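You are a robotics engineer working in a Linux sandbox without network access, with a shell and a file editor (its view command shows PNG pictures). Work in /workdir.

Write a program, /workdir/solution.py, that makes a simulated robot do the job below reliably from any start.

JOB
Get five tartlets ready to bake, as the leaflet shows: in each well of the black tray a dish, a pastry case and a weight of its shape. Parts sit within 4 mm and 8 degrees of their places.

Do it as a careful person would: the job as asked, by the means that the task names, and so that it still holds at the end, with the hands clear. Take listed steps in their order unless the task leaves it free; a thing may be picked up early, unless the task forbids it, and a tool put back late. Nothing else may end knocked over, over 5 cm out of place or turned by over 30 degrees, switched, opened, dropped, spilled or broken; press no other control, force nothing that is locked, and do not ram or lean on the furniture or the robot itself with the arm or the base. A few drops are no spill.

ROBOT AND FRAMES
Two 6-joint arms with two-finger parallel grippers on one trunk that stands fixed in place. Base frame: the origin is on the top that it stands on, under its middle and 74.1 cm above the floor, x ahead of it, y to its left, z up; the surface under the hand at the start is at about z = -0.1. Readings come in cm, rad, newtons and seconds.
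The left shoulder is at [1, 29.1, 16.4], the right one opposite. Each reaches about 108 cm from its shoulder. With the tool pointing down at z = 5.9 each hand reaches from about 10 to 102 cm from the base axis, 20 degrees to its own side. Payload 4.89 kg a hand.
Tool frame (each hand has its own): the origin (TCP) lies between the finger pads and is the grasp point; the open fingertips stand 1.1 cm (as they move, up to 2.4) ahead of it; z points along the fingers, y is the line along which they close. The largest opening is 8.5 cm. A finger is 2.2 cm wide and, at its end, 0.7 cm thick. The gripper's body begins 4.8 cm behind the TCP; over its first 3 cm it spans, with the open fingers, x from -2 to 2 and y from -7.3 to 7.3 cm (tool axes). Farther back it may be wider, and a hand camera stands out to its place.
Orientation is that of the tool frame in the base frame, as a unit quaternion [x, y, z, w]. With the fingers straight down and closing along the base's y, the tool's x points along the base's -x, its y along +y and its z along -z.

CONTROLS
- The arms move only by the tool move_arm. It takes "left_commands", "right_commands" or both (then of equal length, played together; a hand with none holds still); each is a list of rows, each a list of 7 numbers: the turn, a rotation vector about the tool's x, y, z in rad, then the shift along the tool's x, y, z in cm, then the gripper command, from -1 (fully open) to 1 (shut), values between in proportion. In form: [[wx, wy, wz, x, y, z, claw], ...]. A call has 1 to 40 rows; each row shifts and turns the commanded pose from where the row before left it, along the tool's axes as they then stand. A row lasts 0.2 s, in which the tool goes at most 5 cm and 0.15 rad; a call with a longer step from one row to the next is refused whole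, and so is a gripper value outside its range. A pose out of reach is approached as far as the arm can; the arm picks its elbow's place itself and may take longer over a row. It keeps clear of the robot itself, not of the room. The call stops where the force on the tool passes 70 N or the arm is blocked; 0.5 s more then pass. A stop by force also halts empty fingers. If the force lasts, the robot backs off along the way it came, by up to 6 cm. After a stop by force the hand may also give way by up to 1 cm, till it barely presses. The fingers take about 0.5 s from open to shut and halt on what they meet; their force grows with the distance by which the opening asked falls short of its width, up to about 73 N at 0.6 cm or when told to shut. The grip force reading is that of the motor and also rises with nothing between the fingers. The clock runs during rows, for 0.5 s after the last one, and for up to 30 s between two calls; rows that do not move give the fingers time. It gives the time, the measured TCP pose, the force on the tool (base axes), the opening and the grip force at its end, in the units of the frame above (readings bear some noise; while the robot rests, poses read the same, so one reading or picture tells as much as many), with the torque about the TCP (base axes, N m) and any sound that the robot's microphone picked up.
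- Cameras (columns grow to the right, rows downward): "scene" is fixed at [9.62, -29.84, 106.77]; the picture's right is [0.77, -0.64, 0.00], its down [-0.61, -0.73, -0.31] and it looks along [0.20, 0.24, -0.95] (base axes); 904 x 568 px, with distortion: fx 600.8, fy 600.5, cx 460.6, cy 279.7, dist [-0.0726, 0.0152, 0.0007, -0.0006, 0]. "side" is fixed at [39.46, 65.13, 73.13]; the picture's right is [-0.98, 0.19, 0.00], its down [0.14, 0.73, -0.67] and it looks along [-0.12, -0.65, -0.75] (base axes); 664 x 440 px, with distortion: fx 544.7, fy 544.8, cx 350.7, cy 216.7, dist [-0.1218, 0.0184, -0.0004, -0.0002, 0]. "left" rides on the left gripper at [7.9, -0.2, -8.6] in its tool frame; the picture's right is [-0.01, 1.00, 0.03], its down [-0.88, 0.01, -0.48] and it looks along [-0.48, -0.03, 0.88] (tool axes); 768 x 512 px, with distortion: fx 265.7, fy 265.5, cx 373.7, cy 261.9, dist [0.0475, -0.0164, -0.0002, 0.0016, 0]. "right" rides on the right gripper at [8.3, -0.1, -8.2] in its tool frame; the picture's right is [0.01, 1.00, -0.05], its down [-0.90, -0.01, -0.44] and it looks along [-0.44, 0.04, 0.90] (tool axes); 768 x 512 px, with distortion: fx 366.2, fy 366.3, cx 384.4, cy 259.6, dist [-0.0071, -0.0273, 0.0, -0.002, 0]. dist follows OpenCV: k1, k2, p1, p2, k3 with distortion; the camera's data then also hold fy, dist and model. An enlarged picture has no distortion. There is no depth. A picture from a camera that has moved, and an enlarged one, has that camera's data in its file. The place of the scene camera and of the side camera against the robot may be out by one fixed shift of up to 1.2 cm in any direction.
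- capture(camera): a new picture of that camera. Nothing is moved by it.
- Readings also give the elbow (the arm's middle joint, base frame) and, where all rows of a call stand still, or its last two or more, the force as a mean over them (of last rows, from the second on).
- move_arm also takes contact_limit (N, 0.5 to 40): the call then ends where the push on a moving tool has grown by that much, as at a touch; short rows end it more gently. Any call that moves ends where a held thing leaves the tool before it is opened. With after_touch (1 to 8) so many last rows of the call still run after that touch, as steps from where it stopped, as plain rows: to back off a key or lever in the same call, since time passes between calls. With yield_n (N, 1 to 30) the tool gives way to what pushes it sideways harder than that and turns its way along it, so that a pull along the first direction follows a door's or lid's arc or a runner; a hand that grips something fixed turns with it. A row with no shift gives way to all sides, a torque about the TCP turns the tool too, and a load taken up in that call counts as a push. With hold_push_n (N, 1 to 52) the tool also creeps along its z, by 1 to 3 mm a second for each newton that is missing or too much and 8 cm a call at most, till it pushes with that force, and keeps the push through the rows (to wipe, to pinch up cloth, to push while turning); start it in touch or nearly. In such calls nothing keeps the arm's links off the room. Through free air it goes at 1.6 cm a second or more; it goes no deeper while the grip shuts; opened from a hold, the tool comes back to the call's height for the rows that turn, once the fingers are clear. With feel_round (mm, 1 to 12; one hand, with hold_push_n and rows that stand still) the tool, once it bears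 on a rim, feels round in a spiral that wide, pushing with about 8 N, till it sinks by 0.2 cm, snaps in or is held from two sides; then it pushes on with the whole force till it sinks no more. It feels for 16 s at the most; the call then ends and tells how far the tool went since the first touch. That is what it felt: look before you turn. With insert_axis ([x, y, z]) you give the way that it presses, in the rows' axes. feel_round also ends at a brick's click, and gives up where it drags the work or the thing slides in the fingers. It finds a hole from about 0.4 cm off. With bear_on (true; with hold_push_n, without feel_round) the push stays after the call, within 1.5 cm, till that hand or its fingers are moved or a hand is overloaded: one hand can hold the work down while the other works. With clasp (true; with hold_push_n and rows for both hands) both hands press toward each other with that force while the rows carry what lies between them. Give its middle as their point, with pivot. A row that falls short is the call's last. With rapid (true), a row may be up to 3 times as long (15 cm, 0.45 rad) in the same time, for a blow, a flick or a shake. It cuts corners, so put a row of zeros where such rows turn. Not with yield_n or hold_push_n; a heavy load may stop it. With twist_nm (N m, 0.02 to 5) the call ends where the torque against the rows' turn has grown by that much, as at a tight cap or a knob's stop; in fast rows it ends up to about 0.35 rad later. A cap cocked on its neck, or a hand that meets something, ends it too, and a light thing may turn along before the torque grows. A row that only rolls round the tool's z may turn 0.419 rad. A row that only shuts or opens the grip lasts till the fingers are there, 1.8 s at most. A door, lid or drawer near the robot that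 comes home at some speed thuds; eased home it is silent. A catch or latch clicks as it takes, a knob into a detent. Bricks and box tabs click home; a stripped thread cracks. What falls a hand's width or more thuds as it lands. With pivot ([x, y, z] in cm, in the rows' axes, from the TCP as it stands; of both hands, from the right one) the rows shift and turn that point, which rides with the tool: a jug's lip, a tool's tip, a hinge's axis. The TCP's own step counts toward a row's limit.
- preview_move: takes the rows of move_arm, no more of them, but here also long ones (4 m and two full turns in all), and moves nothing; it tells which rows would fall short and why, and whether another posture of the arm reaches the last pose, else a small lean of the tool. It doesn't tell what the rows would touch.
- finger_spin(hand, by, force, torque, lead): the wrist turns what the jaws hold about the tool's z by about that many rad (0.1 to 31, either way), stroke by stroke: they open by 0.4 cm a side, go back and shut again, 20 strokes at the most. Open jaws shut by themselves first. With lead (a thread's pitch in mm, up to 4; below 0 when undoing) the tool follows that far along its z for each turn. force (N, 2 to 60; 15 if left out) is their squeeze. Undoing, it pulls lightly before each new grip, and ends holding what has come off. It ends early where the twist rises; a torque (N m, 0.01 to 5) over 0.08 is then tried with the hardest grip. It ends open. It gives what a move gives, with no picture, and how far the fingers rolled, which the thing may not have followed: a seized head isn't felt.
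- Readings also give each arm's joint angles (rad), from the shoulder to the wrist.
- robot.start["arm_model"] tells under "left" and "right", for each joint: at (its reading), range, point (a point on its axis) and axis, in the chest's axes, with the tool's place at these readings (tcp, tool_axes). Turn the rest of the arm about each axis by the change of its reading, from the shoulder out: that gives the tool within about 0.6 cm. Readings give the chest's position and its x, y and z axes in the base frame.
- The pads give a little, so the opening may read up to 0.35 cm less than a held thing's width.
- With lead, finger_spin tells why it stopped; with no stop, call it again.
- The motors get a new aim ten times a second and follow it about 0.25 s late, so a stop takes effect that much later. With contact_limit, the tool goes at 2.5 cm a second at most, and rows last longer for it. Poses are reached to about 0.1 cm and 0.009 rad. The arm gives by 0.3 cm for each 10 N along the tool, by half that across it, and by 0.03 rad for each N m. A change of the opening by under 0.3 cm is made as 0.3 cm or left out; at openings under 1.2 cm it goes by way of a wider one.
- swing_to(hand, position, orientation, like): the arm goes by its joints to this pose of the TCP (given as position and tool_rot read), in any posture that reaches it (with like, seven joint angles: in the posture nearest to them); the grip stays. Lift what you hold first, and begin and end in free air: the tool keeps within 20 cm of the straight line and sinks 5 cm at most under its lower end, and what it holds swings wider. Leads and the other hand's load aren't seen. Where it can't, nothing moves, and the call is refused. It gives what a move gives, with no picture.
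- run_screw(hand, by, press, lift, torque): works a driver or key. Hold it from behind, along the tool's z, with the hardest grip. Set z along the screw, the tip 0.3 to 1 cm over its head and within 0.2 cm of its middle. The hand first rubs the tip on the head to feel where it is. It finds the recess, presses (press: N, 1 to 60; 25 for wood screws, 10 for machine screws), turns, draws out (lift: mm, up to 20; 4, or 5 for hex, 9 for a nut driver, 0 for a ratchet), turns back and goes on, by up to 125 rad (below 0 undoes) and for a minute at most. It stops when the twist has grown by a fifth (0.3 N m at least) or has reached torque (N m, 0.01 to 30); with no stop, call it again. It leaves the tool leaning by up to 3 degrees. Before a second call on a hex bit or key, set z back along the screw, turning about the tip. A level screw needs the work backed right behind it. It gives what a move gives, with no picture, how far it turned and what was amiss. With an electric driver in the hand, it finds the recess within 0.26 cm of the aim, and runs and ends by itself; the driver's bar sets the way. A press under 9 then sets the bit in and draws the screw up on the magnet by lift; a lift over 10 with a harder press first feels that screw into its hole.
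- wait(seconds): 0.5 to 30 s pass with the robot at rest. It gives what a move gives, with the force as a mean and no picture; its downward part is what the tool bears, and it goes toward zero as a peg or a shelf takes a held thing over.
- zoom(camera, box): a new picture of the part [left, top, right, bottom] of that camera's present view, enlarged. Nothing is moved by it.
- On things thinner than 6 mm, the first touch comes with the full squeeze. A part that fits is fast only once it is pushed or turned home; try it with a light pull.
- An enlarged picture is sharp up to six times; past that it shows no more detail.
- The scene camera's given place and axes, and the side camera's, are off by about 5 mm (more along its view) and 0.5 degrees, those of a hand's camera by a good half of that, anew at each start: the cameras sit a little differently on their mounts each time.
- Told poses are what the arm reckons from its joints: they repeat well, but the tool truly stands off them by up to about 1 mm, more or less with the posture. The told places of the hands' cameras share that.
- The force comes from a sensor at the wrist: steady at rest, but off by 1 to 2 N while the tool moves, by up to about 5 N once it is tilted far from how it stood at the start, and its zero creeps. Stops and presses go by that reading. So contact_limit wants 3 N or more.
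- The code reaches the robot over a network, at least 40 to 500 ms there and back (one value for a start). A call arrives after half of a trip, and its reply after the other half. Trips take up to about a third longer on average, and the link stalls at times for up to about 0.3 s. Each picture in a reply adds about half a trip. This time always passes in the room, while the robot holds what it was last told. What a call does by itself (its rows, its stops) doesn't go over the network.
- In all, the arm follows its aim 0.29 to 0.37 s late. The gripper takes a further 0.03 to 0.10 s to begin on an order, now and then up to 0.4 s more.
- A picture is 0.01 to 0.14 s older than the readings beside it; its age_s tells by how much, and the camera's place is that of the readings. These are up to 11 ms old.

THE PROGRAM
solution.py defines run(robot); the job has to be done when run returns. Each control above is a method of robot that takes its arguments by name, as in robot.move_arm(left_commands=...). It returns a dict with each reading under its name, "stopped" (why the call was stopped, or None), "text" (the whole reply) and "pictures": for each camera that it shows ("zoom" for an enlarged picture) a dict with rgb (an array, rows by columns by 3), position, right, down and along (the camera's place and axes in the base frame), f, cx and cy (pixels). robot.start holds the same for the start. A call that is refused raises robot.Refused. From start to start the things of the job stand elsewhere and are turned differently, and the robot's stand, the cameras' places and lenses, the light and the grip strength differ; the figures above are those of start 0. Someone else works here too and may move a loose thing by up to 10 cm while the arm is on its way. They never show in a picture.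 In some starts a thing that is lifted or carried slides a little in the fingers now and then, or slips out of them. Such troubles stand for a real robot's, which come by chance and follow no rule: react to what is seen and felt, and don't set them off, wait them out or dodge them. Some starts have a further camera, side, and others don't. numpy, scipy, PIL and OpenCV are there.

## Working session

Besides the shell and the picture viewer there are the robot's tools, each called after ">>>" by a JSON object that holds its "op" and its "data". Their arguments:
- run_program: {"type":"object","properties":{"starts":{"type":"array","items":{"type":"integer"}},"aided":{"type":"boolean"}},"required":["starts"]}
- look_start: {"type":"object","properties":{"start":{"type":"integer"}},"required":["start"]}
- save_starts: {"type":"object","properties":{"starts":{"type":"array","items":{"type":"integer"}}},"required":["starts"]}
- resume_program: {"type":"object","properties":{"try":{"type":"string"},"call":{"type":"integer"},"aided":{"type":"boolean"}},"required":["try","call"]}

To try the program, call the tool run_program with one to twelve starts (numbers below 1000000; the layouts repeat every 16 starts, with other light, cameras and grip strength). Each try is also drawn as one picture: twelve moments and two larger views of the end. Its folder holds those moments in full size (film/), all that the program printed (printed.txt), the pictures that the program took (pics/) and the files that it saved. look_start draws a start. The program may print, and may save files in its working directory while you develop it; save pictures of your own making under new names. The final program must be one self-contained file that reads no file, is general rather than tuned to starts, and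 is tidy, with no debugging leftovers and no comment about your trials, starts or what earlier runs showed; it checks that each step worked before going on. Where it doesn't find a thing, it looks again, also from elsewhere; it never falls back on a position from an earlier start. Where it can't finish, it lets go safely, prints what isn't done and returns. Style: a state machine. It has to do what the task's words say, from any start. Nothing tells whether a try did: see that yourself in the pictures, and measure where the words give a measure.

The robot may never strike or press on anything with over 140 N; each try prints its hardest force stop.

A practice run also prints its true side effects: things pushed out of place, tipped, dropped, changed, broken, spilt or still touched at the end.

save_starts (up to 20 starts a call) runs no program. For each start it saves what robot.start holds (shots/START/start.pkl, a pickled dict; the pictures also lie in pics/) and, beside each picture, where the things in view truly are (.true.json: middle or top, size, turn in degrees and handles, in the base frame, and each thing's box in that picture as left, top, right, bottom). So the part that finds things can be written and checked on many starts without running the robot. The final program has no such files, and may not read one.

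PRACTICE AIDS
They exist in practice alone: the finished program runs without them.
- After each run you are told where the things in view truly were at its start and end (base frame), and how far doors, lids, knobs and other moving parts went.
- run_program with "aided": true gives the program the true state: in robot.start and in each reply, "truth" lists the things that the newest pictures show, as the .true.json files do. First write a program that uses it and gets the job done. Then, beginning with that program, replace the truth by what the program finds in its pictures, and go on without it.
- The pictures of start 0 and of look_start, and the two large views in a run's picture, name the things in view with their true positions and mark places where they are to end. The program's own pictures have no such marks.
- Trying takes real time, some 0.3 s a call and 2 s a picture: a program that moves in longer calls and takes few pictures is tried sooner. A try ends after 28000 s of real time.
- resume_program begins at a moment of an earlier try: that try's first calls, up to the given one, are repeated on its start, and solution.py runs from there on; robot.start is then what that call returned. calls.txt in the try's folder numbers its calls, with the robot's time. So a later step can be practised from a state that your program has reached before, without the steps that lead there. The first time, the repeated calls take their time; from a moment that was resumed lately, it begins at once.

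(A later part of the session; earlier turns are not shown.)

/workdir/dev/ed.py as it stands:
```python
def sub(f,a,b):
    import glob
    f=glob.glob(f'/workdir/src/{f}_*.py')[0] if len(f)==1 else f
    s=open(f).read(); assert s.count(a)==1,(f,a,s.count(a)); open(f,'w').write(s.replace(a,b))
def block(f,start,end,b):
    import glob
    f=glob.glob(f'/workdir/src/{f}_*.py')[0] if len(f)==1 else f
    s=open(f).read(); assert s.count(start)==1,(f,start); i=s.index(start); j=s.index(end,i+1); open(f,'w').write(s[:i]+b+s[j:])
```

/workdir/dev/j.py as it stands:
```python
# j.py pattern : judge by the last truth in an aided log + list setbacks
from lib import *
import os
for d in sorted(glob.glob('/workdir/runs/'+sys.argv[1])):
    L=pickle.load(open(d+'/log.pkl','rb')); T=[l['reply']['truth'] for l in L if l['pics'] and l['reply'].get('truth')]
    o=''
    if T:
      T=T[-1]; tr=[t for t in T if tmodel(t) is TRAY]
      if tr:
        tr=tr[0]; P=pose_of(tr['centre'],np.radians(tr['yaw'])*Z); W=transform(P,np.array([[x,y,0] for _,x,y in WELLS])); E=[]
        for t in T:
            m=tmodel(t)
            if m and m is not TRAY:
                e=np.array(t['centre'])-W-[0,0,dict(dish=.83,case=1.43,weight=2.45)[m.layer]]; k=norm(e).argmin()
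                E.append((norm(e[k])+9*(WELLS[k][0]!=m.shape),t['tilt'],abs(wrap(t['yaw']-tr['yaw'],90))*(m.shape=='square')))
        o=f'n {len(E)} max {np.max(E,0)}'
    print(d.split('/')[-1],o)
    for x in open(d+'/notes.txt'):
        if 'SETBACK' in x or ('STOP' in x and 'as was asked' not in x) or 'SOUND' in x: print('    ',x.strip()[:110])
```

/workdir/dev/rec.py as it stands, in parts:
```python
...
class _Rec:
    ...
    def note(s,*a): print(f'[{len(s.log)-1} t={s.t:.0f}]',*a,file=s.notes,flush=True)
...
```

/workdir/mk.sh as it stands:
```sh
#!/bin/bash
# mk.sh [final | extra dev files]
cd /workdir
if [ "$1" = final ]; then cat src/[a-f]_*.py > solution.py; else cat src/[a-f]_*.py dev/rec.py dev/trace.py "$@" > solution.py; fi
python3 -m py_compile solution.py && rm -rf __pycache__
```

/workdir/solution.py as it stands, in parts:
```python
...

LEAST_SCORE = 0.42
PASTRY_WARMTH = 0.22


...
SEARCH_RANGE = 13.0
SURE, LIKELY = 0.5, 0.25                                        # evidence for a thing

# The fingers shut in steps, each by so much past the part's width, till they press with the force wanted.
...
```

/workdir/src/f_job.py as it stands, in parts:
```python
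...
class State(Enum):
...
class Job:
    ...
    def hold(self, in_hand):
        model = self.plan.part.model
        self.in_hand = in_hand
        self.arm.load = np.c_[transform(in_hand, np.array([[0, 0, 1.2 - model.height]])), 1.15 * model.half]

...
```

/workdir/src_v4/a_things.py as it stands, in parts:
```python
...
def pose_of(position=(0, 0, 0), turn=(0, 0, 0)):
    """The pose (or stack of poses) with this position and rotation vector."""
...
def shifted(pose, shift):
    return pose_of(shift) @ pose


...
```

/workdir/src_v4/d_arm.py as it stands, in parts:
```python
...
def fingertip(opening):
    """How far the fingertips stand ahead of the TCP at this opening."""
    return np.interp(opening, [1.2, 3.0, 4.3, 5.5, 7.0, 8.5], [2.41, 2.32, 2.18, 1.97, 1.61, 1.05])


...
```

>>> {"op": "run_program", "data": {"starts": [120,121,122,124], "aided": true}}

```text
start 120: the program ran to its end; ended at 634 s after 440 calls; force stops 0; side effects: none; picture: runs/029_start120/film.png
truly, at the start (base frame, cm): tartlet tray middle [27.8, 8.0, 0.4], turned -96.0 degrees; round tartlet dish middle [20.9, -15.9, 1.8], turned 45.0 degrees; round pastry case middle [29.4, -37.7, 2.0], turned 61.0 degrees; round pastry weight middle [42.6, 21.6, 2.7], turned -59.0 degrees; round tartlet dish middle [22.2, 38.8, 1.8], turned -157.0 degrees; round pastry case middle [10.7, -20.3, 1.0], turned -62.0 degrees; round pastry weight middle [42.7, 7.9, 2.7], turned 15.0 degrees; round tartlet dish middle [17.5, 25.0, 0.8], turned -53.0 degrees; round pastry case middle [30.4, 27.1, 2.0], turned 135.0 degrees; round pastry weight middle [40.6, 2.7, 2.7], turned 163.0 degrees; square tartlet dish middle [30.3, -22.6, 1.8], turned 70.0 degrees; square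 pastry case middle [36.8, 43.4, 2.0], turned -45.0 degrees; square pastry weight middle [41.8, 14.9, 2.7], turned 127.0 degrees; square tartlet dish middle [17.2, 49.0, 0.8], turned -139.0 degrees; square pastry case middle [19.0, -28.5, 2.0], turned -117.0 degrees; square pastry weight middle [42.0, -6.3, 2.7], turned 137.0 degrees
truly, at the end (base frame, cm): tartlet tray middle [27.8, 8.0, 0.4], turned -96.0 degrees; round tartlet dish middle [31.0, -1.3, 1.2], turned 55.0 degrees; round pastry case middle [32.0, 7.6, 1.8], turned 70.0 degrees; round pastry weight middle [32.9, 16.4, 2.9], turned -66.0 degrees; round tartlet dish middle [31.9, 7.6, 1.2], turned 174.0 degrees; round pastry case middle [31.0, -1.2, 1.8], turned -53.0 degrees; round pastry weight middle [32.0, 7.6, 2.9], turned 9.0 degrees; round tartlet dish middle [32.8, 16.4, 1.2], turned -58.0 degrees; round pastry case middle [32.8, 16.4, 1.8], turned 128.0 degrees; round pastry weight middle [31.1, -1.1, 2.9], turned 157.0 degrees; square tartlet dish middle [23.2, 4.1, 1.2], turned 84.0 degrees; square pastry case middle [24.0, 12.8, 1.8], turned -96.0 degrees; square pastry weight middle [23.9, 13.0, 2.9], turned 175.0 degrees; square tartlet dish middle [24.1, 12.7, 1.2], turned 174.0 degrees; square pastry case middle [23.2, 4.1, 1.8], turned -93.0 degrees; square pastry weight middle [23.1, 4.1, 2.9], turned 174.0 degrees
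Setback: the square dish has to be found again: it slipped out of the fingers.
Setback: the round dish has to be found again: it doesn't sit right.
Setback: the square dish has to be found again: it slipped out of the fingers.
Setback: the round weight didn't go in.
All five tartlets are ready to bake.

start 121: the program ran to its end; ended at 689 s after 374 calls; force stops 0; side effects: none; picture: runs/029_start121/film.png
truly, at the start (base frame, cm): tartlet tray middle [26.4, 1.6, 0.3], turned -103.0 degrees; round tartlet dish middle [40.5, 26.7, 1.8], turned 114.0 degrees; round pastry case middle [24.8, -20.1, 2.0], turned -157.0 degrees; round pastry weight middle [41.2, 13.0, 2.7], turned -62.0 degrees; round tartlet dish middle [22.1, -35.3, 1.8], turned -12.0 degrees; round pastry case middle [30.6, -35.5, 2.0], turned -2.0 degrees; round pastry weight middle [40.1, -6.8, 2.7], turned -171.0 degrees; round tartlet dish middle [19.4, 18.4, 0.8], turned -125.0 degrees; round pastry case middle [10.9, -16.2, 1.0], turned -163.0 degrees; round pastry weight middle [37.4, -13.1, 2.7], turned -78.0 degrees; square tartlet dish middle [37.5, 36.6, 1.8], turned -34.0 degrees; square pastry case middle [27.7, 42.2, 2.0], turned 119.0 degrees; square pastry weight middle [40.7, 7.2, 2.7], turned 117.0 degrees; square tartlet dish middle [17.1, 29.3, 0.8], turned 113.0 degrees; square pastry case middle [11.0, -25.2, 1.0], turned 155.0 degrees; square pastry weight middle [41.6, 1.1, 2.7], turned -40.0 degrees
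truly, at the end (base frame, cm): tartlet tray middle [26.4, 1.6, 0.3], turned -103.0 degrees; round tartlet dish middle [32.3, 9.4, 1.2], turned 112.0 degrees; round pastry case middle [32.3, 9.3, 1.7], turned -155.0 degrees; round pastry weight middle [32.3, 9.3, 2.8], turned -59.0 degrees; round tartlet dish middle [28.5, -7.9, 1.2], turned 4.0 degrees; round pastry case middle [28.5, -7.9, 1.7], turned 2.0 degrees; round pastry weight middle [30.4, 0.7, 2.8], turned -169.0 degrees; round tartlet dish middle [30.6, 0.7, 1.2], turned -126.0 degrees; round pastry case middle [30.5, 0.7, 1.7], turned -159.0 degrees; round pastry weight middle [28.5, -7.9, 2.8], turned -76.0 degrees; square tartlet dish middle [23.2, 6.7, 1.2], turned -103.0 degrees; square pastry case middle [23.1, 6.7, 1.7], turned 168.0 degrees; square pastry weight middle [23.1, 6.8, 2.8], turned 167.0 degrees; square tartlet dish middle [21.3, -1.9, 1.2], turned 77.0 degrees; square pastry case middle [21.2, -1.9, 1.7], turned 167.0 degrees; square pastry weight middle [21.3, -2.0, 2.8], turned -13.0 degrees
Setback: the square dish has to be found again: it doesn't sit right.
Setback: the square weight didn't go in.
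All five tartlets are ready to bake.

start 122: the program ran to its end; ended at 642 s after 445 calls; force stops 0; side effects: none; picture: runs/029_start122/film.png
truly, at the start (base frame, cm): tartlet tray middle [22.0, 0.4, 0.5], turned -92.0 degrees; round tartlet dish middle [30.3, 28.1, 2.0], turned 43.0 degrees; round pastry case middle [31.2, -20.6, 2.2], turned 106.0 degrees; round pastry weight middle [39.8, 15.1, 1.9], turned 22.0 degrees; round tartlet dish middle [25.7, 41.6, 2.0], turned -113.0 degrees; round pastry case middle [10.7, -19.6, 1.2], turned 57.0 degrees; round pastry weight middle [39.7, -6.9, 2.9], turned -8.0 degrees; round tartlet dish middle [15.6, 19.9, 1.0], turned 61.0 degrees; round pastry case middle [19.1, -17.5, 2.2], turned -156.0 degrees; round pastry weight middle [37.9, -12.1, 2.9], turned -154.0 degrees; square tartlet dish middle [34.3, 41.7, 2.0], turned 0.0 degrees; square pastry case middle [33.8, -29.6, 2.2], turned -47.0 degrees; square pastry weight middle [35.1, 6.6, 2.9], turned -47.0 degrees; square tartlet dish middle [15.7, 29.8, 1.6], turned -21.0 degrees; square pastry case middle [18.1, -38.0, 2.2], turned 103.0 degrees; square pastry weight middle [38.2, -1.5, 2.9], turned 143.0 degrees
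truly, at the end (base frame, cm): tartlet tray middle [22.0, 0.4, 0.5], turned -92.0 degrees; round tartlet dish middle [25.9, -8.6, 1.4], turned 42.0 degrees; round pastry case middle [25.9, -8.5, 2.0], turned 105.0 degrees; round pastry weight middle [26.5, 9.1, 3.0], turned 21.0 degrees; round tartlet dish middle [26.2, 0.2, 1.4], turned -114.0 degrees; round pastry case middle [26.2, 0.2, 2.0], turned 57.0 degrees; round pastry weight middle [26.1, 0.0, 3.0], turned -11.0 degrees; round tartlet dish middle [26.6, 9.1, 1.4], turned 59.0 degrees; round pastry case middle [26.5, 9.2, 2.0], turned -159.0 degrees; round pastry weight middle [26.0, -8.4, 3.0], turned -154.0 degrees; square tartlet dish middle [17.9, 5.0, 1.4], turned 0.0 degrees; square pastry case middle [17.8, 5.1, 2.0], turned 1.0 degrees; square pastry weight middle [17.5, -3.6, 3.0], turned -92.0 degrees; square tartlet dish middle [17.7, -3.7, 1.4], turned -2.0 degrees; square pastry case middle [17.6, -3.7, 2.0], turned 88.0 degrees; square pastry weight middle [17.8, 5.0, 3.0], turned 174.0 degrees
Setback: the round dish has to be found again: it isn't where it was.
Setback: the square dish has to be found again: it doesn't sit right.
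Setback: a part doesn't seem to sit right.
Setback: the square weight has to be found again: it doesn't sit right.
All five tartlets are ready to bake.

start 124: the program ran to its end; ended at 617 s after 387 calls; force stops 0; side effects: none; picture: runs/029_start124/film.png
truly, at the start (base frame, cm): tartlet tray middle [27.5, 8.1, -0.1], turned -96.0 degrees; round tartlet dish middle [40.7, 31.0, 1.0], turned 20.0 degrees; round pastry case middle [37.2, -13.8, 1.2], turned 170.0 degrees; round pastry weight middle [45.8, 20.2, 2.2], turned 79.0 degrees; round tartlet dish middle [26.1, 52.2, 0.8], turned 164.0 degrees; round pastry case middle [13.0, -29.7, 0.5], turned -1.0 degrees; round pastry weight middle [41.2, 5.1, 2.2], turned -165.0 degrees; round tartlet dish middle [27.9, 23.3, 1.4], turned -46.0 degrees; round pastry case middle [25.8, -10.5, 1.5], turned -32.0 degrees; round pastry weight middle [45.0, -5.9, 1.7], turned 83.0 degrees; square tartlet dish middle [31.4, -33.0, 1.3], turned 128.0 degrees; square pastry case middle [38.0, 47.8, 1.5], turned 108.0 degrees; square pastry weight middle [38.2, 20.4, 1.7], turned -107.0 degrees; square tartlet dish middle [21.0, 37.2, 1.0], turned -176.0 degrees; square pastry case middle [15.4, -8.7, 0.5], turned 67.0 degrees; square pastry weight middle [38.4, -2.0, 2.2], turned 149.0 degrees
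truly, at the end (base frame, cm): tartlet tray middle [27.4, 8.1, -0.1], turned -96.0 degrees; round tartlet dish middle [30.6, -1.1, 0.7], turned 27.0 degrees; round pastry case middle [31.4, 7.7, 1.3], turned -175.0 degrees; round pastry weight middle [32.7, 16.3, 2.3], turned 73.0 degrees; round tartlet dish middle [31.4, 7.8, 0.7], turned 98.0 degrees; round pastry case middle [32.7, 16.3, 1.3], turned 39.0 degrees; round pastry weight middle [31.5, 7.6, 2.3], turned -171.0 degrees; round tartlet dish middle [32.6, 16.4, 0.7], turned -52.0 degrees; round pastry case middle [30.6, -1.0, 1.3], turned -21.0 degrees; round pastry weight middle [30.5, -1.0, 2.3], turned 81.0 degrees; square tartlet dish middle [22.8, 4.1, 0.7], turned 174.0 degrees; square pastry case middle [23.7, 13.0, 1.3], turned 84.0 degrees; square pastry weight middle [23.6, 13.0, 2.3], turned 174.0 degrees; square tartlet dish middle [23.8, 13.0, 0.7], turned 174.0 degrees; square pastry case middle [22.8, 4.2, 1.3], turned 84.0 degrees; square pastry weight middle [22.8, 4.0, 2.3], turned 174.0 degrees
Setback: the square dish has to be found again: it doesn't sit right.
Setback: a part doesn't seem to sit right.
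All five tartlets are ready to bake.
```

```bash
cd /workdir && ./mk.sh final && cp -r src src_v5 && cd dev && export OMP_NUM_THREADS=1 OPENBLAS_NUM_THREADS=1 && python3 j.py '029_*' | grep max; grep " TOP " ../runs/029_*/notes.txt | grep -v "true tilt [01]$" | cut -c9-150; grep -B6 "seem to sit" ../runs/029_*/notes.txt | grep "TOP square" | cut -c9-150; grep -h "HELD square dish" ../runs/029_*/notes.txt | cut -c1-100 | awk '$6<0.55' | head -24;  grep -h " TOP square weight" ../runs/029_start122/notes.txt | cut -c1-120
```

```text
029_start120 n 15 max [0.26 0.   3.  ]
029_start121 n 15 max [0.26 0.   1.  ]
029_start122 n 15 max [0.3 0.  4. ]
029_start124 n 15 max [0.24 0.   0.  ]
029_start122/notes.txt:[191 t=277]    TOP square dish [-0.11 -0.12  0.51] [-8.6  0.  -0.3] [0.77 0.75 0.78] true tilt 9
029_start124/notes.txt:[124 t=201]    TOP round dish [-0.1  -0.24  0.48] [-8.3  4.3  1.3] [0.81 0.79 0.8 ] true tilt 10
029_start122/notes.txt-[191 t=277]    TOP square dish [-0.11 -0.12  0.51] [-8.6  0.  -0.3] [0.77 0.75 0.78] true tilt 9
029_start122/notes.txt-[191 t=277]    TOP square dish [0.03 0.12 0.18] [0.  0.  0.3] [0.72 0.64 0.76] true tilt 0
029_start124/notes.txt-[124 t=201]    TOP square dish [-0.02  0.1   0.03] [-0.  -0.  -0.1] [0.71 0.63 0.75] true tilt 0
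[48 t=80]    HELD square dish 0.19 0.88 [ 0.05 -0.04 -0.09] [-0.2  0.4 -1.9]
[48 t=80]    HELD square dish 0.16 1.00 [-0.14 -0.01  0.12] [-0.   3.1 -1.1]
[48 t=80]    HELD square dish 0.18 0.97 [ 0.02 -0.02 -0.11] [-0.1 -0.5 -2.5]
[48 t=80]    HELD square dish 0.21 0.95 [-0.07 -0.02 -0.08] [-0.1  1.3 -1.8]
[48 t=80]    HELD square dish 0.21 0.87 [-0.01  0.04 -0.22] [0.3 1.1 2.4]
[48 t=80]    HELD square dish 0.21 0.81 [-0.09 -0.03 -0.29] [-0.1  1.3 -1.3]
[48 t=80]    HELD square dish 0.17 0.85 [-0.15 -0.01 -0.49] [-0.  -1.3  0.2]
[188 t=278]    HELD square dish 0.18 0.94 [ 0.01  0.01 -0.01] [ 0.1 -0.2 -0.7]
[188 t=278]    HELD square dish 0.23 0.90 [ 0.08  0.03 -0.34] [ 0.2 -3.3 -1.7]
[188 t=278]    HELD square dish 0.15 0.93 [0.01 0.02 0.04] [0.1 0.3 0.2]
[188 t=278]    HELD square dish 0.16 0.89 [0.04 0.02 0.01] [ 0.1 -0.  -0.8]
[188 t=278]    HELD square dish 0.21 0.94 [-0.16  0.04 -0.35] [0.3 5.2 0.7]
[188 t=278]    HELD square dish 0.22 0.95 [-0.09 -0.02 -0.21] [-0.   2.8 -0.5]
[188 t=278]    HELD square dish 0.19 0.98 [-0.   -0.01 -0.09] [ 0.  -0.9  1. ]
[443 t=636]    TOP square weight [-0.08 -0.27 -0.3 ] [-0.  -0.  -3.6] [0.77 0.71 0.7 ] true tilt 0
[443 t=636]    TOP square weight [-0.2  -0.27 -0.19] [-0.  -0.  -0.1] [0.71 0.64 0.56] true tilt 0
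```

```bash
cd /workdir && cat > dev/hook7.py <<'E'

def _hook(R,J):
    # development only: the believed pose in the hand is off by a swing
    g=J.grasp; left=[0.5,-0.45,0.4,-0.3]
    def grasp():
        r=g(); m=J.plan.part.model
        if r is State.CARRY and m.shape=='square' and m.layer!='weight' and left:
            p=(fingertip(J.arm.width)-0.4)*Z; a=left.pop(0); R.note('HOOK swing',a); J.hold(pose_of(p,a*Y)@shifted(J.in_hand,-p))
        return r
    J.grasp=grasp
E
./mk.sh dev/hook7.py
```

```text
(no output)
```

>>> {"op": "run_program", "data": {"starts": [125], "aided": true}}

```text
start 125: the program ran to its end; ended at 617 s after 397 calls; force stops 0; side effects: none; picture: runs/030_start125/film.png
truly, at the start (base frame, cm): tartlet tray middle [24.5, 6.3, 0.1], turned -91.0 degrees; round tartlet dish middle [32.3, -33.0, 1.6], turned 114.0 degrees; round pastry case middle [23.0, 23.9, 1.8], turned -136.0 degrees; round pastry weight middle [42.9, -4.6, 2.5], turned -71.0 degrees; round tartlet dish middle [21.8, 51.0, 0.6], turned -47.0 degrees; round pastry case middle [22.0, -24.5, 1.8], turned 31.0 degrees; round pastry weight middle [42.1, 3.1, 2.5], turned 147.0 degrees; round tartlet dish middle [31.8, -12.8, 1.6], turned 10.0 degrees; round pastry case middle [14.4, -11.9, 0.8], turned -88.0 degrees; round pastry weight middle [44.9, -9.8, 2.5], turned 168.0 degrees; square tartlet dish middle [38.7, 46.7, 1.2], turned 38.0 degrees; square pastry case middle [20.2, 35.4, 1.8], turned 32.0 degrees; square pastry weight middle [37.8, 12.9, 2.5], turned -155.0 degrees; square tartlet dish middle [37.2, 36.0, 1.6], turned 38.0 degrees; square pastry case middle [13.6, -25.7, 0.8], turned 178.0 degrees; square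 pastry weight middle [39.7, 17.2, 2.5], turned -167.0 degrees
truly, at the end (base frame, cm): tartlet tray middle [24.5, 6.3, 0.1], turned -91.0 degrees; round tartlet dish middle [28.4, -2.6, 1.0], turned 127.0 degrees; round pastry case middle [29.0, 15.0, 1.6], turned -137.0 degrees; round pastry weight middle [28.5, -2.5, 2.6], turned -73.0 degrees; round tartlet dish middle [29.0, 15.2, 1.0], turned -49.0 degrees; round pastry case middle [28.4, -2.5, 1.6], turned 29.0 degrees; round pastry weight middle [29.0, 15.1, 2.6], turned 146.0 degrees; round tartlet dish middle [28.6, 6.2, 1.0], turned 9.0 degrees; round pastry case middle [28.7, 6.3, 1.6], turned -89.0 degrees; round pastry weight middle [28.7, 6.4, 2.6], turned 167.0 degrees; square tartlet dish middle [20.1, 2.1, 1.0], turned -1.0 degrees; square pastry case middle [20.4, 10.9, 1.6], turned 89.0 degrees; square pastry weight middle [20.3, 2.0, 2.6], turned 179.0 degrees; square tartlet dish middle [20.4, 10.7, 1.0], turned 89.0 degrees; square pastry case middle [20.2, 2.1, 1.6], turned 179.0 degrees; square pastry weight middle [20.5, 10.9, 2.6], turned 178.0 degrees
Setback: the square dish has swung in the fingers.
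Setback: the square dish has swung in the fingers.
Setback: the square case has to be found again: it isn't where it was.
Setback: the square case has swung in the fingers.
All five tartlets are ready to bake.
```

```bash
cd /workdir && ./mk.sh final && cd dev && python3 j.py '030_*' | cut -c1-110; grep -E "HOOK|carry -> |SEAT square [dc]" ../runs/030_start125/notes.txt | grep -A3 HOOK | cut -c1-100
```

```text
030_start125 n 15 max [0.24 0.   1.  ]
     [86 t=144] SETBACK the square dish has swung in the fingers
     [110 t=183] SETBACK the square dish has swung in the fingers
     [157 t=258] SETBACK the square case has to be found again: it isn't where it was
     [195 t=315] SETBACK the square case has swung in the fingers
[83 t=141] HOOK swing 0.5
[86 t=144] carry -> CARRY well 3 inhand [ 0.08 -0.01 -0.04] [-0.25 -1.14 -0.35] F 20.9 tray [24.49  
[89 t=147] carry -> PLACE well 3 inhand [ 0.07 -0.02 -0.05] [-0.1  -1.09 -0.09] F 21.1 tray [24.51  
[94 t=156]    SEAT square dish 0.73 1.00 [ 0.1  -0.    0.03] [ 0.1  0.2 -0.1]
[107 t=179] HOOK swing -0.45
[110 t=183] carry -> CARRY well 4 inhand [ 0.17  0.01 -0.1 ] [ 0.14 -1.12 -0.  ] F 20.3 tray [24.53 
[113 t=186] carry -> PLACE well 4 inhand [ 0.22  0.02 -0.15] [ 0.16 -1.27  0.11] F 20.8 tray [24.57 
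[118 t=194]    SEAT square dish 0.73 1.00 [-0.01 -0.06  0.04] [ 0.7  0.2 -0.1]
--
[192 t=312] HOOK swing 0.4
[195 t=315] carry -> CARRY well 3 inhand [ 0.12 -0.04 -0.01] [0.33 0.81 0.56] F 1.1 tray [24.53  6.4
[198 t=318] carry -> PLACE well 3 inhand [ 0.13 -0.02 -0.05] [ 0.36 -0.08  0.49] F 1.3 tray [24.55  
[203 t=326]    SEAT square case 0.72 1.00 [ 0.25 -0.   -0.02] [-0.1 -0.1  0.2]
[217 t=352] HOOK swing -0.3
[220 t=355] carry -> PLACE well 4 inhand [0.09 0.02 0.18] [ 0.07 -8.77 -0.15] F 1.0 tray [24.57  6.3
[225 t=363]    SEAT square case 0.76 1.00 [-0.17  0.03  0.01] [ 0.1 -0.2  0.3]
[242 t=391] carry -> PLACE well 0 inhand [0.1  0.   0.03] [-0.13 -0.17 -0.26] F 0.8 tray [24.54  6.2
```

```bash
cd /workdir/dev && python3 - <<'E'
from ed import *
sub('f','SURE, LIKELY = 0.5, 0.25                                        # evidence for a thing\n','')
sub('c','''LEAST_SCORE = 0.42
PASTRY_WARMTH = 0.22
''','''LEAST_SCORE = 0.42              # of a sighting
SURE, LIKELY = 0.5, 0.25        # evidence for a thing, from all its sightings
PASTRY_WARMTH = 0.22
''')
E
cd .. && ./mk.sh final && rm -rf src_v5 && cp -r src src_v5 && awk 'length>120{print FILENAME":"FNR": "length}' solution.py; grep -n -i -E "trial|start [0-9]|debug|truth|todo|open\(|hook|pickle|INSPECTION_PLACES|SEARCH_PLACES" solution.py; tail -5 solution.py; md5sum solution.py
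```

```text
        print(f"Not done: {'; '.join(lacks)}." if lacks else "All five tartlets are ready to bake.")


def run(robot):
    Job(robot).run()
1a3e5128553d1b983335e34e78aadd41  solution.py
```

>>> {"op": "run_program", "data": {"starts": [126,127,128,129,130,131,132,133,134,135]}}

```text
start 126: the program ran to its end; ended at 580 s after 393 calls; force stops 0; side effects: none; picture: runs/031_start126/film.png
truly, at the start (base frame, cm): tartlet tray middle [29.3, 4.7, 0.4], turned -84.0 degrees; round tartlet dish middle [34.2, 40.5, 1.8], turned 101.0 degrees; round pastry case middle [39.0, -18.9, 2.0], turned 159.0 degrees; round pastry weight middle [41.0, 18.6, 2.7], turned -146.0 degrees; round tartlet dish middle [20.0, 40.3, 1.8], turned 113.0 degrees; round pastry case middle [27.1, -25.9, 2.0], turned -30.0 degrees; round pastry weight middle [41.1, 13.8, 2.7], turned -114.0 degrees; round tartlet dish middle [25.4, 16.9, 1.9], turned -113.0 degrees; round pastry case middle [24.9, -13.6, 2.0], turned 160.0 degrees; round pastry weight middle [44.2, -2.2, 2.7], turned -30.0 degrees; square tartlet dish middle [25.7, 44.3, 1.8], turned -89.0 degrees; square pastry case middle [34.7, -30.0, 2.0], turned -5.0 degrees; square pastry weight middle [42.5, 3.6, 2.7], turned -37.0 degrees; square tartlet dish middle [33.1, 28.2, 1.8], turned -74.0 degrees; square pastry case middle [15.8, -24.9, 1.0], turned 176.0 degrees; square pastry weight middle [47.6, -6.5, 2.7], turned 81.0 degrees
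truly, at the end (base frame, cm): tartlet tray middle [29.3, 4.7, 0.4], turned -84.0 degrees; round tartlet dish middle [34.3, -3.7, 1.2], turned 82.0 degrees; round pastry case middle [32.6, 14.0, 1.8], turned 165.0 degrees; round pastry weight middle [32.5, 14.0, 2.8], turned -139.0 degrees; round tartlet dish middle [33.5, 5.2, 1.2], turned 14.0 degrees; round pastry case middle [34.4, -3.7, 1.8], turned -24.0 degrees; round pastry weight middle [33.4, 5.2, 2.8], turned -125.0 degrees; round tartlet dish middle [32.6, 14.0, 1.2], turned -106.0 degrees; round pastry case middle [33.5, 5.2, 1.8], turned 167.0 degrees; round pastry weight middle [34.3, -3.6, 2.8], turned -39.0 degrees; square tartlet dish middle [24.6, 8.7, 1.2], turned -84.0 degrees; square pastry case middle [25.5, -0.2, 1.8], turned 6.0 degrees; square pastry weight middle [25.4, -0.1, 2.8], turned -84.0 degrees; square tartlet dish middle [25.5, -0.2, 1.2], turned -84.0 degrees; square pastry case middle [24.6, 8.7, 1.8], turned -174.0 degrees; square pastry weight middle [24.5, 8.6, 2.8], turned 96.0 degrees
Setback: the round dish has to be found again: it isn't where it was.
Setback: the round dish has to be found again: it slipped out of the fingers.
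All five tartlets are ready to bake.

start 127: the program ran to its end; ended at 475 s after 329 calls; force stops 0; side effects: none; picture: runs/031_start127/film.png
truly, at the start (base frame, cm): tartlet tray middle [26.6, -7.5, 0.0], turned -82.0 degrees; round tartlet dish middle [30.3, 25.1, 1.4], turned -46.0 degrees; round pastry case middle [37.3, -51.0, 1.6], turned -39.0 degrees; round pastry weight middle [39.3, -2.3, 2.3], turned 151.0 degrees; round tartlet dish middle [24.7, 33.4, 1.4], turned 1.0 degrees; round pastry case middle [32.9, -44.5, 1.6], turned -132.0 degrees; round pastry weight middle [42.1, -8.5, 2.3], turned -159.0 degrees; round tartlet dish middle [26.5, 8.0, 1.5], turned 23.0 degrees; round pastry case middle [19.8, -30.1, 0.6], turned 54.0 degrees; round pastry weight middle [43.1, -18.8, 2.3], turned -102.0 degrees; square tartlet dish middle [32.3, 17.8, 1.4], turned 20.0 degrees; square pastry case middle [36.9, -26.1, 1.6], turned 47.0 degrees; square pastry weight middle [38.3, -7.4, 2.3], turned -84.0 degrees; square tartlet dish middle [12.7, 26.2, 0.4], turned -6.0 degrees; square pastry case middle [19.4, -41.2, 0.6], turned -171.0 degrees; square pastry weight middle [39.8, -14.1, 2.3], turned -116.0 degrees
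truly, at the end (base frame, cm): tartlet tray middle [26.6, -7.5, 0.0], turned -82.0 degrees; round tartlet dish middle [30.8, -7.0, 0.8], turned -53.0 degrees; round pastry case middle [31.9, -15.7, 1.4], turned -15.0 degrees; round pastry weight middle [31.9, -15.7, 2.5], turned 143.0 degrees; round tartlet dish middle [31.9, -15.8, 0.8], turned -5.0 degrees; round pastry case middle [30.8, -6.9, 1.4], turned -109.0 degrees; round pastry weight middle [29.6, 1.8, 2.5], turned -151.0 degrees; round tartlet dish middle [29.6, 1.7, 0.8], turned 16.0 degrees; round pastry case middle [29.6, 1.8, 1.4], turned 62.0 degrees; round pastry weight middle [30.7, -6.8, 2.5], turned -110.0 degrees; square tartlet dish middle [21.9, -3.8, 0.8], turned 8.0 degrees; square pastry case middle [21.9, -3.7, 1.4], turned 7.0 degrees; square pastry weight middle [21.9, -3.7, 2.5], turned -82.0 degrees; square tartlet dish middle [23.1, -12.4, 0.8], turned 8.0 degrees; square pastry case middle [23.0, -12.4, 1.4], turned -172.0 degrees; square pastry weight middle [23.0, -12.3, 2.5], turned -172.0 degrees
All five tartlets are ready to bake.

start 128: the program ran to its end; ended at 521 s after 360 calls; force stops 0; side effects: none; picture: runs/031_start128/film.png
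truly, at the start (base frame, cm): tartlet tray middle [26.7, -12.9, 0.5], turned -86.0 degrees; round tartlet dish middle [37.0, 16.3, 1.9], turned 141.0 degrees; round pastry case middle [38.0, -42.7, 2.1], turned -34.0 degrees; round pastry weight middle [43.1, 2.1, 2.8], turned -159.0 degrees; round tartlet dish middle [23.2, 32.1, 1.9], turned 16.0 degrees; round pastry case middle [34.0, -51.2, 2.1], turned -79.0 degrees; round pastry weight middle [42.3, -8.7, 2.8], turned 99.0 degrees; round tartlet dish middle [28.2, 7.4, 1.9], turned -28.0 degrees; round pastry case middle [19.7, -35.9, 1.1], turned -172.0 degrees; round pastry weight middle [42.3, -3.2, 2.8], turned 69.0 degrees; square tartlet dish middle [31.5, 32.1, 1.9], turned 64.0 degrees; square pastry case middle [27.7, -44.6, 2.1], turned 30.0 degrees; square pastry weight middle [44.3, -23.1, 2.8], turned 172.0 degrees; square tartlet dish middle [13.3, 29.9, 0.9], turned -142.0 degrees; square pastry case middle [19.0, -44.6, 1.1], turned 97.0 degrees; square pastry weight middle [43.3, -17.5, 2.8], turned 154.0 degrees
truly, at the end (base frame, cm): tartlet tray middle [26.7, -12.9, 0.5], turned -86.0 degrees; round tartlet dish middle [30.8, -12.8, 1.3], turned 146.0 degrees; round pastry case middle [30.8, -12.7, 1.9], turned -15.0 degrees; round pastry weight middle [30.2, -3.8, 3.0], turned -156.0 degrees; round tartlet dish middle [31.3, -21.5, 1.3], turned 4.0 degrees; round pastry case middle [31.4, -21.5, 1.9], turned -60.0 degrees; round pastry weight middle [31.4, -21.3, 3.0], turned 102.0 degrees; round tartlet dish middle [30.3, -4.0, 1.3], turned -25.0 degrees; round pastry case middle [30.3, -3.9, 1.9], turned -138.0 degrees; round pastry weight middle [30.8, -12.6, 3.0], turned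 72.0 degrees; square tartlet dish middle [22.7, -17.6, 1.3], turned 3.0 degrees; square pastry case middle [22.1, -8.8, 1.9], turned 4.0 degrees; square pastry weight middle [22.2, -8.7, 3.0], turned -176.0 degrees; square tartlet dish middle [22.1, -8.9, 1.3], turned -176.0 degrees; square pastry case middle [22.6, -17.6, 1.9], turned 94.0 degrees; square pastry weight middle [22.8, -17.7, 3.0], turned 94.0 degrees
Setback: the square dish has to be found again: it isn't where it was.
All five tartlets are ready to bake.

start 129: the program ran to its end; ended at 647 s after 358 calls; force stops 0; side effects: none; picture: runs/031_start129/film.png
truly, at the start (base frame, cm): tartlet tray middle [19.0, -10.2, 0.1], turned 111.0 degrees; round tartlet dish middle [32.5, 15.4, 1.6], turned 180.0 degrees; round pastry case middle [39.6, -39.8, 1.8], turned 83.0 degrees; round pastry weight middle [38.9, 5.4, 2.5], turned -62.0 degrees; round tartlet dish middle [22.1, 36.3, 0.6], turned -78.0 degrees; round pastry case middle [22.5, -46.9, 0.8], turned 55.0 degrees; round pastry weight middle [42.5, -6.3, 2.5], turned -19.0 degrees; round tartlet dish middle [19.5, 6.6, 1.6], turned 16.0 degrees; round pastry case middle [17.6, -31.4, 0.8], turned -145.0 degrees; round pastry weight middle [38.9, -19.2, 2.0], turned -87.0 degrees; square tartlet dish middle [32.6, 25.3, 1.6], turned -19.0 degrees; square pastry case middle [43.7, -47.9, 1.8], turned -61.0 degrees; square pastry weight middle [40.1, -1.2, 2.5], turned -76.0 degrees; square tartlet dish middle [11.8, 19.6, 0.6], turned 131.0 degrees; square pastry case middle [27.9, -40.5, 1.8], turned 107.0 degrees; square pastry weight middle [41.9, -14.4, 2.5], turned 153.0 degrees
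truly, at the end (base frame, cm): tartlet tray middle [19.0, -10.2, 0.1], turned 111.0 degrees; round tartlet dish middle [18.2, -19.9, 1.0], turned 171.0 degrees; round pastry case middle [11.9, -3.5, 1.6], turned -35.0 degrees; round pastry weight middle [15.0, -11.6, 2.6], turned -71.0 degrees; round tartlet dish middle [11.9, -3.4, 1.0], turned -132.0 degrees; round pastry case middle [18.3, -19.9, 1.6], turned 63.0 degrees; round pastry weight middle [18.3, -19.8, 2.6], turned -29.0 degrees; round tartlet dish middle [15.1, -11.6, 1.0], turned 8.0 degrees; round pastry case middle [15.0, -11.6, 1.6], turned -138.0 degrees; round pastry weight middle [11.8, -3.5, 2.6], turned -60.0 degrees; square tartlet dish middle [24.5, -12.7, 1.0], turned -69.0 degrees; square pastry case middle [24.5, -12.9, 1.6], turned 21.0 degrees; square pastry weight middle [24.6, -13.0, 2.6], turned -69.0 degrees; square tartlet dish middle [21.2, -4.6, 1.0], turned 111.0 degrees; square pastry case middle [21.3, -4.6, 1.6], turned 111.0 degrees; square pastry weight middle [21.2, -4.5, 2.6], turned 112.0 degrees
Setback: the round weight has to be found again: it isn't where it was.
All five tartlets are ready to bake.

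start 130: the program ran to its end; ended at 561 s after 375 calls; force stops 0; side effects: none; picture: runs/031_start130/film.png
truly, at the start (base frame, cm): tartlet tray middle [26.5, -9.8, 0.3], turned -84.0 degrees; round tartlet dish middle [29.8, 10.6, 1.7], turned -117.0 degrees; round pastry case middle [29.1, -53.6, 1.5], turned -56.0 degrees; round pastry weight middle [38.1, 2.5, 2.6], turned -17.0 degrees; round tartlet dish middle [38.2, -48.9, 1.7], turned 64.0 degrees; round pastry case middle [19.1, -45.2, 0.9], turned 4.0 degrees; round pastry weight middle [41.5, -10.7, 2.6], turned 148.0 degrees; round tartlet dish middle [11.9, 4.0, 0.7], turned -123.0 degrees; round pastry case middle [18.6, -25.6, 1.4], turned -128.0 degrees; round pastry weight middle [42.1, -22.2, 2.6], turned -147.0 degrees; square tartlet dish middle [33.7, 26.1, 1.6], turned -11.0 degrees; square pastry case middle [16.6, 28.2, 1.9], turned 164.0 degrees; square pastry weight middle [39.7, -3.5, 2.6], turned -122.0 degrees; square tartlet dish middle [23.1, 22.5, 1.7], turned -29.0 degrees; square pastry case middle [26.1, -36.9, 1.9], turned -112.0 degrees; square pastry weight middle [42.0, -16.9, 2.6], turned 58.0 degrees
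truly, at the end (base frame, cm): tartlet tray middle [26.5, -9.8, 0.3], turned -84.0 degrees; round tartlet dish middle [30.6, -9.5, 1.1], turned -112.0 degrees; round pastry case middle [31.6, -18.2, 1.7], turned -20.0 degrees; round pastry weight middle [29.7, -0.5, 2.8], turned -25.0 degrees; round tartlet dish middle [31.5, -18.2, 1.1], turned 71.0 degrees; round pastry case middle [30.7, -9.4, 1.7], turned 9.0 degrees; round pastry weight middle [30.7, -9.4, 2.8], turned 155.0 degrees; round tartlet dish middle [29.9, -0.6, 1.1], turned -118.0 degrees; round pastry case middle [29.8, -0.6, 1.7], turned -123.0 degrees; round pastry weight middle [31.6, -18.2, 2.8], turned -142.0 degrees; square tartlet dish middle [22.8, -14.6, 1.1], turned 6.0 degrees; square pastry case middle [21.8, -5.9, 1.7], turned -174.0 degrees; square pastry weight middle [22.8, -14.7, 2.8], turned -175.0 degrees; square tartlet dish middle [21.9, -5.8, 1.1], turned -83.0 degrees; square pastry case middle [22.8, -14.7, 1.7], turned -174.0 degrees; square pastry weight middle [21.9, -6.0, 2.8], turned 6.0 degrees
Setback: the round dish has to be found again: it isn't where it was.
Setback: a part doesn't seem to sit right.
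All five tartlets are ready to bake.

start 131: the program ran to its end; ended at 533 s after 333 calls; force stops 0; side effects: none; picture: runs/031_start131/film.png
truly, at the start (base frame, cm): tartlet tray middle [18.3, -0.2, 0.2], turned -86.0 degrees; round tartlet dish middle [21.9, -40.8, 1.7], turned -18.0 degrees; round pastry case middle [25.1, -30.7, 1.9], turned 68.0 degrees; round pastry weight middle [43.2, -10.9, 2.6], turned -9.0 degrees; round tartlet dish middle [26.8, 43.1, 1.4], turned 37.0 degrees; round pastry case middle [26.3, 18.1, 1.9], turned -99.0 degrees; round pastry weight middle [40.6, -5.8, 2.6], turned 97.0 degrees; round tartlet dish middle [32.4, -21.9, 1.7], turned 30.0 degrees; round pastry case middle [21.2, -21.3, 1.9], turned -48.0 degrees; round pastry weight middle [44.7, -15.8, 2.6], turned 152.0 degrees; square tartlet dish middle [40.4, 31.7, 1.7], turned -19.0 degrees; square pastry case middle [35.4, -41.3, 1.9], turned 170.0 degrees; square pastry weight middle [42.3, 1.7, 2.6], turned -85.0 degrees; square tartlet dish middle [21.6, 28.4, 0.7], turned 96.0 degrees; square pastry case middle [37.7, 15.7, 1.9], turned 55.0 degrees; square pastry weight middle [40.4, 9.4, 2.6], turned -29.0 degrees
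truly, at the end (base frame, cm): tartlet tray middle [18.3, -0.2, 0.2], turned -86.0 degrees; round tartlet dish middle [23.1, -8.6, 1.1], turned 17.0 degrees; round pastry case middle [22.4, 0.1, 1.7], turned 71.0 degrees; round pastry weight middle [22.4, 0.1, 2.7], turned -6.0 degrees; round tartlet dish middle [21.7, 8.8, 1.1], turned 23.0 degrees; round pastry case middle [21.8, 8.9, 1.7], turned -95.0 degrees; round pastry weight middle [21.8, 8.8, 2.7], turned 102.0 degrees; round tartlet dish middle [22.4, 0.1, 1.1], turned 34.0 degrees; round pastry case middle [23.1, -8.7, 1.7], turned -44.0 degrees; round pastry weight middle [23.0, -8.7, 2.7], turned 156.0 degrees; square tartlet dish middle [14.4, -4.9, 1.1], turned -86.0 degrees; square pastry case middle [13.7, 3.9, 1.7], turned 5.0 degrees; square pastry weight middle [14.3, -4.9, 2.7], turned -86.0 degrees; square tartlet dish middle [13.8, 3.9, 1.1], turned -175.0 degrees; square pastry case middle [14.3, -4.8, 1.7], turned 4.0 degrees; square pastry weight middle [13.8, 4.1, 2.7], turned 4.0 degrees
All five tartlets are ready to bake.

start 132: the program ran to its end; ended at 579 s after 327 calls; force stops 0; side effects: none; picture: runs/031_start132/film.png
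truly, at the start (base frame, cm): tartlet tray middle [25.2, 3.2, -0.3], turned -94.0 degrees; round tartlet dish middle [28.4, -17.3, 1.1], turned 15.0 degrees; round pastry case middle [33.8, 24.7, 1.3], turned 152.0 degrees; round pastry weight middle [40.7, 16.3, 2.0], turned -137.0 degrees; round tartlet dish middle [23.8, 48.9, 0.7], turned 48.0 degrees; round pastry case middle [34.5, 43.6, 1.3], turned 42.0 degrees; round pastry weight middle [38.7, 1.8, 2.0], turned 42.0 degrees; round tartlet dish middle [15.9, 27.3, 0.1], turned 125.0 degrees; round pastry case middle [18.6, -9.4, 1.4], turned -137.0 degrees; round pastry weight middle [39.6, -10.4, 2.0], turned -125.0 degrees; square tartlet dish middle [34.6, -35.1, 1.1], turned -159.0 degrees; square pastry case middle [20.7, -32.1, 1.3], turned 133.0 degrees; square pastry weight middle [40.2, 7.6, 2.0], turned 56.0 degrees; square tartlet dish middle [17.0, 38.3, 0.1], turned -79.0 degrees; square pastry case middle [10.7, -26.1, 0.3], turned 7.0 degrees; square pastry weight middle [37.6, -2.8, 2.0], turned -88.0 degrees
truly, at the end (base frame, cm): tartlet tray middle [25.2, 3.2, -0.3], turned -94.0 degrees; round tartlet dish middle [28.7, -6.0, 0.5], turned 12.0 degrees; round pastry case middle [29.4, 2.9, 1.1], turned 148.0 degrees; round pastry weight middle [30.0, 11.6, 2.2], turned -141.0 degrees; round tartlet dish middle [29.4, 2.9, 0.5], turned 30.0 degrees; round pastry case middle [30.0, 11.6, 1.1], turned 22.0 degrees; round pastry weight middle [28.7, -5.8, 2.2], turned 38.0 degrees; round tartlet dish middle [30.1, 11.5, 0.5], turned 121.0 degrees; round pastry case middle [28.7, -5.9, 1.1], turned -142.0 degrees; round pastry weight middle [29.3, 3.0, 2.2], turned -127.0 degrees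; square tartlet dish middle [21.3, 7.9, 0.5], turned 176.0 degrees; square pastry case middle [21.4, 7.9, 1.1], turned 176.0 degrees; square pastry weight middle [21.3, 7.9, 2.2], turned 86.0 degrees; square tartlet dish middle [20.8, -1.0, 0.5], turned -94.0 degrees; square pastry case middle [20.7, -0.9, 1.1], turned -4.0 degrees; square pastry weight middle [20.7, -0.9, 2.2], turned -94.0 degrees
All five tartlets are ready to bake.

start 133: the program ran to its end; ended at 488 s after 336 calls; force stops 0; side effects: none; picture: runs/031_start133/film.png
truly, at the start (base frame, cm): tartlet tray middle [22.5, 0.9, 0.1], turned -93.0 degrees; round tartlet dish middle [30.1, -29.4, 1.5], turned 108.0 degrees; round pastry case middle [32.7, 28.9, 1.7], turned 79.0 degrees; round pastry weight middle [40.7, 14.7, 2.4], turned 165.0 degrees; round tartlet dish middle [22.9, 44.0, 1.1], turned -48.0 degrees; round pastry case middle [18.4, -30.2, 1.7], turned 164.0 degrees; round pastry weight middle [41.6, 8.3, 2.4], turned 38.0 degrees; round tartlet dish middle [21.2, 16.4, 1.5], turned 73.0 degrees; round pastry case middle [12.1, -26.7, 0.7], turned -102.0 degrees; round pastry weight middle [40.5, -11.1, 2.4], turned -135.0 degrees; square tartlet dish middle [31.2, -17.4, 1.5], turned 111.0 degrees; square pastry case middle [26.9, 23.9, 1.7], turned 147.0 degrees; square pastry weight middle [41.9, 1.3, 2.4], turned 67.0 degrees; square tartlet dish middle [33.3, 38.6, 1.5], turned 90.0 degrees; square pastry case middle [15.7, -16.7, 1.3], turned 53.0 degrees; square pastry weight middle [40.0, -5.5, 2.4], turned 26.0 degrees
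truly, at the end (base frame, cm): tartlet tray middle [22.5, 0.9, 0.1], turned -93.0 degrees; round tartlet dish middle [26.1, -8.2, 0.9], turned 120.0 degrees; round pastry case middle [26.7, 0.6, 1.5], turned 75.0 degrees; round pastry weight middle [26.9, 9.3, 2.5], turned 162.0 degrees; round tartlet dish middle [26.7, 0.5, 0.9], turned -7.0 degrees; round pastry case middle [27.1, 9.4, 1.5], turned 161.0 degrees; round pastry weight middle [26.6, 0.6, 2.5], turned 36.0 degrees; round tartlet dish middle [27.1, 9.4, 0.9], turned 69.0 degrees; round pastry case middle [26.2, -8.1, 1.5], turned -88.0 degrees; round pastry weight middle [26.2, -8.1, 2.5], turned -137.0 degrees; square tartlet dish middle [18.4, 5.5, 0.9], turned 87.0 degrees; square pastry case middle [18.4, 5.5, 1.5], turned 176.0 degrees; square pastry weight middle [18.5, 5.4, 2.5], turned 87.0 degrees; square tartlet dish middle [18.0, -3.4, 0.9], turned 87.0 degrees; square pastry case middle [18.2, -3.3, 1.5], turned -2.0 degrees; square pastry weight middle [18.0, -3.5, 2.5], turned -3.0 degrees
All five tartlets are ready to bake.

start 134: the program ran to its end; ended at 638 s after 332 calls; force stops 0; side effects: none; picture: runs/031_start134/film.png
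truly, at the start (base frame, cm): tartlet tray middle [26.2, -9.7, 0.0], turned -89.0 degrees; round tartlet dish middle [20.0, -52.4, 1.5], turned 49.0 degrees; round pastry case middle [27.2, -33.6, 1.7], turned -13.0 degrees; round pastry weight middle [40.4, 5.5, 1.4], turned 53.0 degrees; round tartlet dish middle [28.0, 33.2, 1.5], turned 36.0 degrees; round pastry case middle [18.6, -39.4, 1.7], turned -104.0 degrees; round pastry weight middle [40.4, -17.1, 2.4], turned 89.0 degrees; round tartlet dish middle [14.5, 4.7, 0.5], turned 151.0 degrees; round pastry case middle [26.7, -47.1, 1.7], turned -65.0 degrees; round pastry weight middle [38.0, -21.6, 2.4], turned 154.0 degrees; square tartlet dish middle [31.1, 16.8, 1.5], turned 89.0 degrees; square pastry case middle [18.2, 33.4, 1.7], turned -65.0 degrees; square pastry weight middle [40.3, -11.1, 2.4], turned -125.0 degrees; square tartlet dish middle [31.6, 25.5, 1.5], turned -107.0 degrees; square pastry case middle [15.8, -25.7, 0.7], turned -6.0 degrees; square pastry weight middle [39.3, -3.9, 2.4], turned 93.0 degrees
truly, at the end (base frame, cm): tartlet tray middle [26.2, -9.7, 0.0], turned -89.0 degrees; round tartlet dish middle [30.5, -18.4, 0.9], turned 49.0 degrees; round pastry case middle [30.2, -0.8, 1.5], turned -10.0 degrees; round pastry weight middle [30.2, -0.8, 2.5], turned 53.0 degrees; round tartlet dish middle [30.3, -9.7, 0.9], turned 37.0 degrees; round pastry case middle [30.4, -9.6, 1.5], turned -28.0 degrees; round pastry weight middle [30.3, -9.6, 2.5], turned 90.0 degrees; round tartlet dish middle [30.1, -0.9, 0.9], turned 153.0 degrees; round pastry case middle [30.5, -18.3, 1.5], turned -67.0 degrees; round pastry weight middle [30.4, -18.4, 2.5], turned 153.0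 degrees; square tartlet dish middle [21.9, -5.4, 0.9], turned 91.0 degrees; square pastry case middle [21.8, -5.4, 1.5], turned -87.0 degrees; square pastry weight middle [22.1, -14.1, 2.5], turned -177.0 degrees; square tartlet dish middle [22.1, -14.2, 0.9], turned -89.0 degrees; square pastry case middle [22.1, -14.1, 1.5], turned 1.0 degrees; square pastry weight middle [21.7, -5.3, 2.5], turned 91.0 degrees
All five tartlets are ready to bake.

start 135: the program ran to its end; ended at 655 s after 398 calls; force stops 0; side effects: none; picture: runs/031_start135/film.png
truly, at the start (base frame, cm): tartlet tray middle [27.4, 1.1, -0.4], turned -90.0 degrees; round tartlet dish middle [37.5, 28.9, 1.0], turned 105.0 degrees; round pastry case middle [19.3, 43.1, 1.2], turned -69.0 degrees; round pastry weight middle [41.2, 11.3, 1.9], turned -56.0 degrees; round tartlet dish middle [21.8, -38.9, 1.0], turned -179.0 degrees; round pastry case middle [32.4, -26.7, 1.2], turned 92.0 degrees; round pastry weight middle [43.8, -1.0, 1.9], turned 117.0 degrees; round tartlet dish middle [20.1, 22.6, 0.6], turned -22.0 degrees; round pastry case middle [14.2, -22.3, 0.2], turned -91.0 degrees; round pastry weight middle [44.2, -14.2, 1.9], turned 123.0 degrees; square tartlet dish middle [31.6, 41.4, 1.0], turned -100.0 degrees; square pastry case middle [34.3, -38.7, 1.2], turned -129.0 degrees; square pastry weight middle [39.7, 4.7, 1.9], turned -98.0 degrees; square tartlet dish middle [26.0, 31.6, 1.0], turned 4.0 degrees; square pastry case middle [21.7, -13.8, 0.8], turned 125.0 degrees; square pastry weight middle [41.3, -9.7, 1.9], turned -95.0 degrees
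truly, at the end (base frame, cm): tartlet tray middle [27.4, 1.1, -0.4], turned -90.0 degrees; round tartlet dish middle [31.7, 1.2, 0.4], turned 105.0 degrees; round pastry case middle [31.5, 10.0, 1.0], turned -69.0 degrees; round pastry weight middle [31.4, 10.0, 2.1], turned -54.0 degrees; round tartlet dish middle [31.4, 10.0, 0.4], turned -178.0 degrees; round pastry case middle [31.6, -7.7, 1.0], turned 94.0 degrees; round pastry weight middle [31.6, 1.1, 2.1], turned 110.0 degrees; round tartlet dish middle [31.6, -7.7, 0.4], turned -21.0 degrees; round pastry case middle [31.6, 1.1, 1.0], turned -89.0 degrees; round pastry weight middle [31.5, -7.6, 2.1], turned 120.0 degrees; square tartlet dish middle [23.2, 5.4, 0.4], turned -90.0 degrees; square pastry case middle [23.2, -3.4, 1.0], turned -89.0 degrees; square pastry weight middle [23.2, 5.5, 2.1], turned -89.0 degrees; square tartlet dish middle [23.3, -3.3, 0.4], turned 0.0 degrees; square pastry case middle [23.1, 5.4, 1.0], turned 91.0 degrees; square pastry weight middle [23.2, -3.3, 2.1], turned -90.0 degrees
Setback: the round dish has to be found again: it isn't where it was.
Setback: the round weight has to be found again: it slipped out of the fingers.
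All five tartlets are ready to bake.
```

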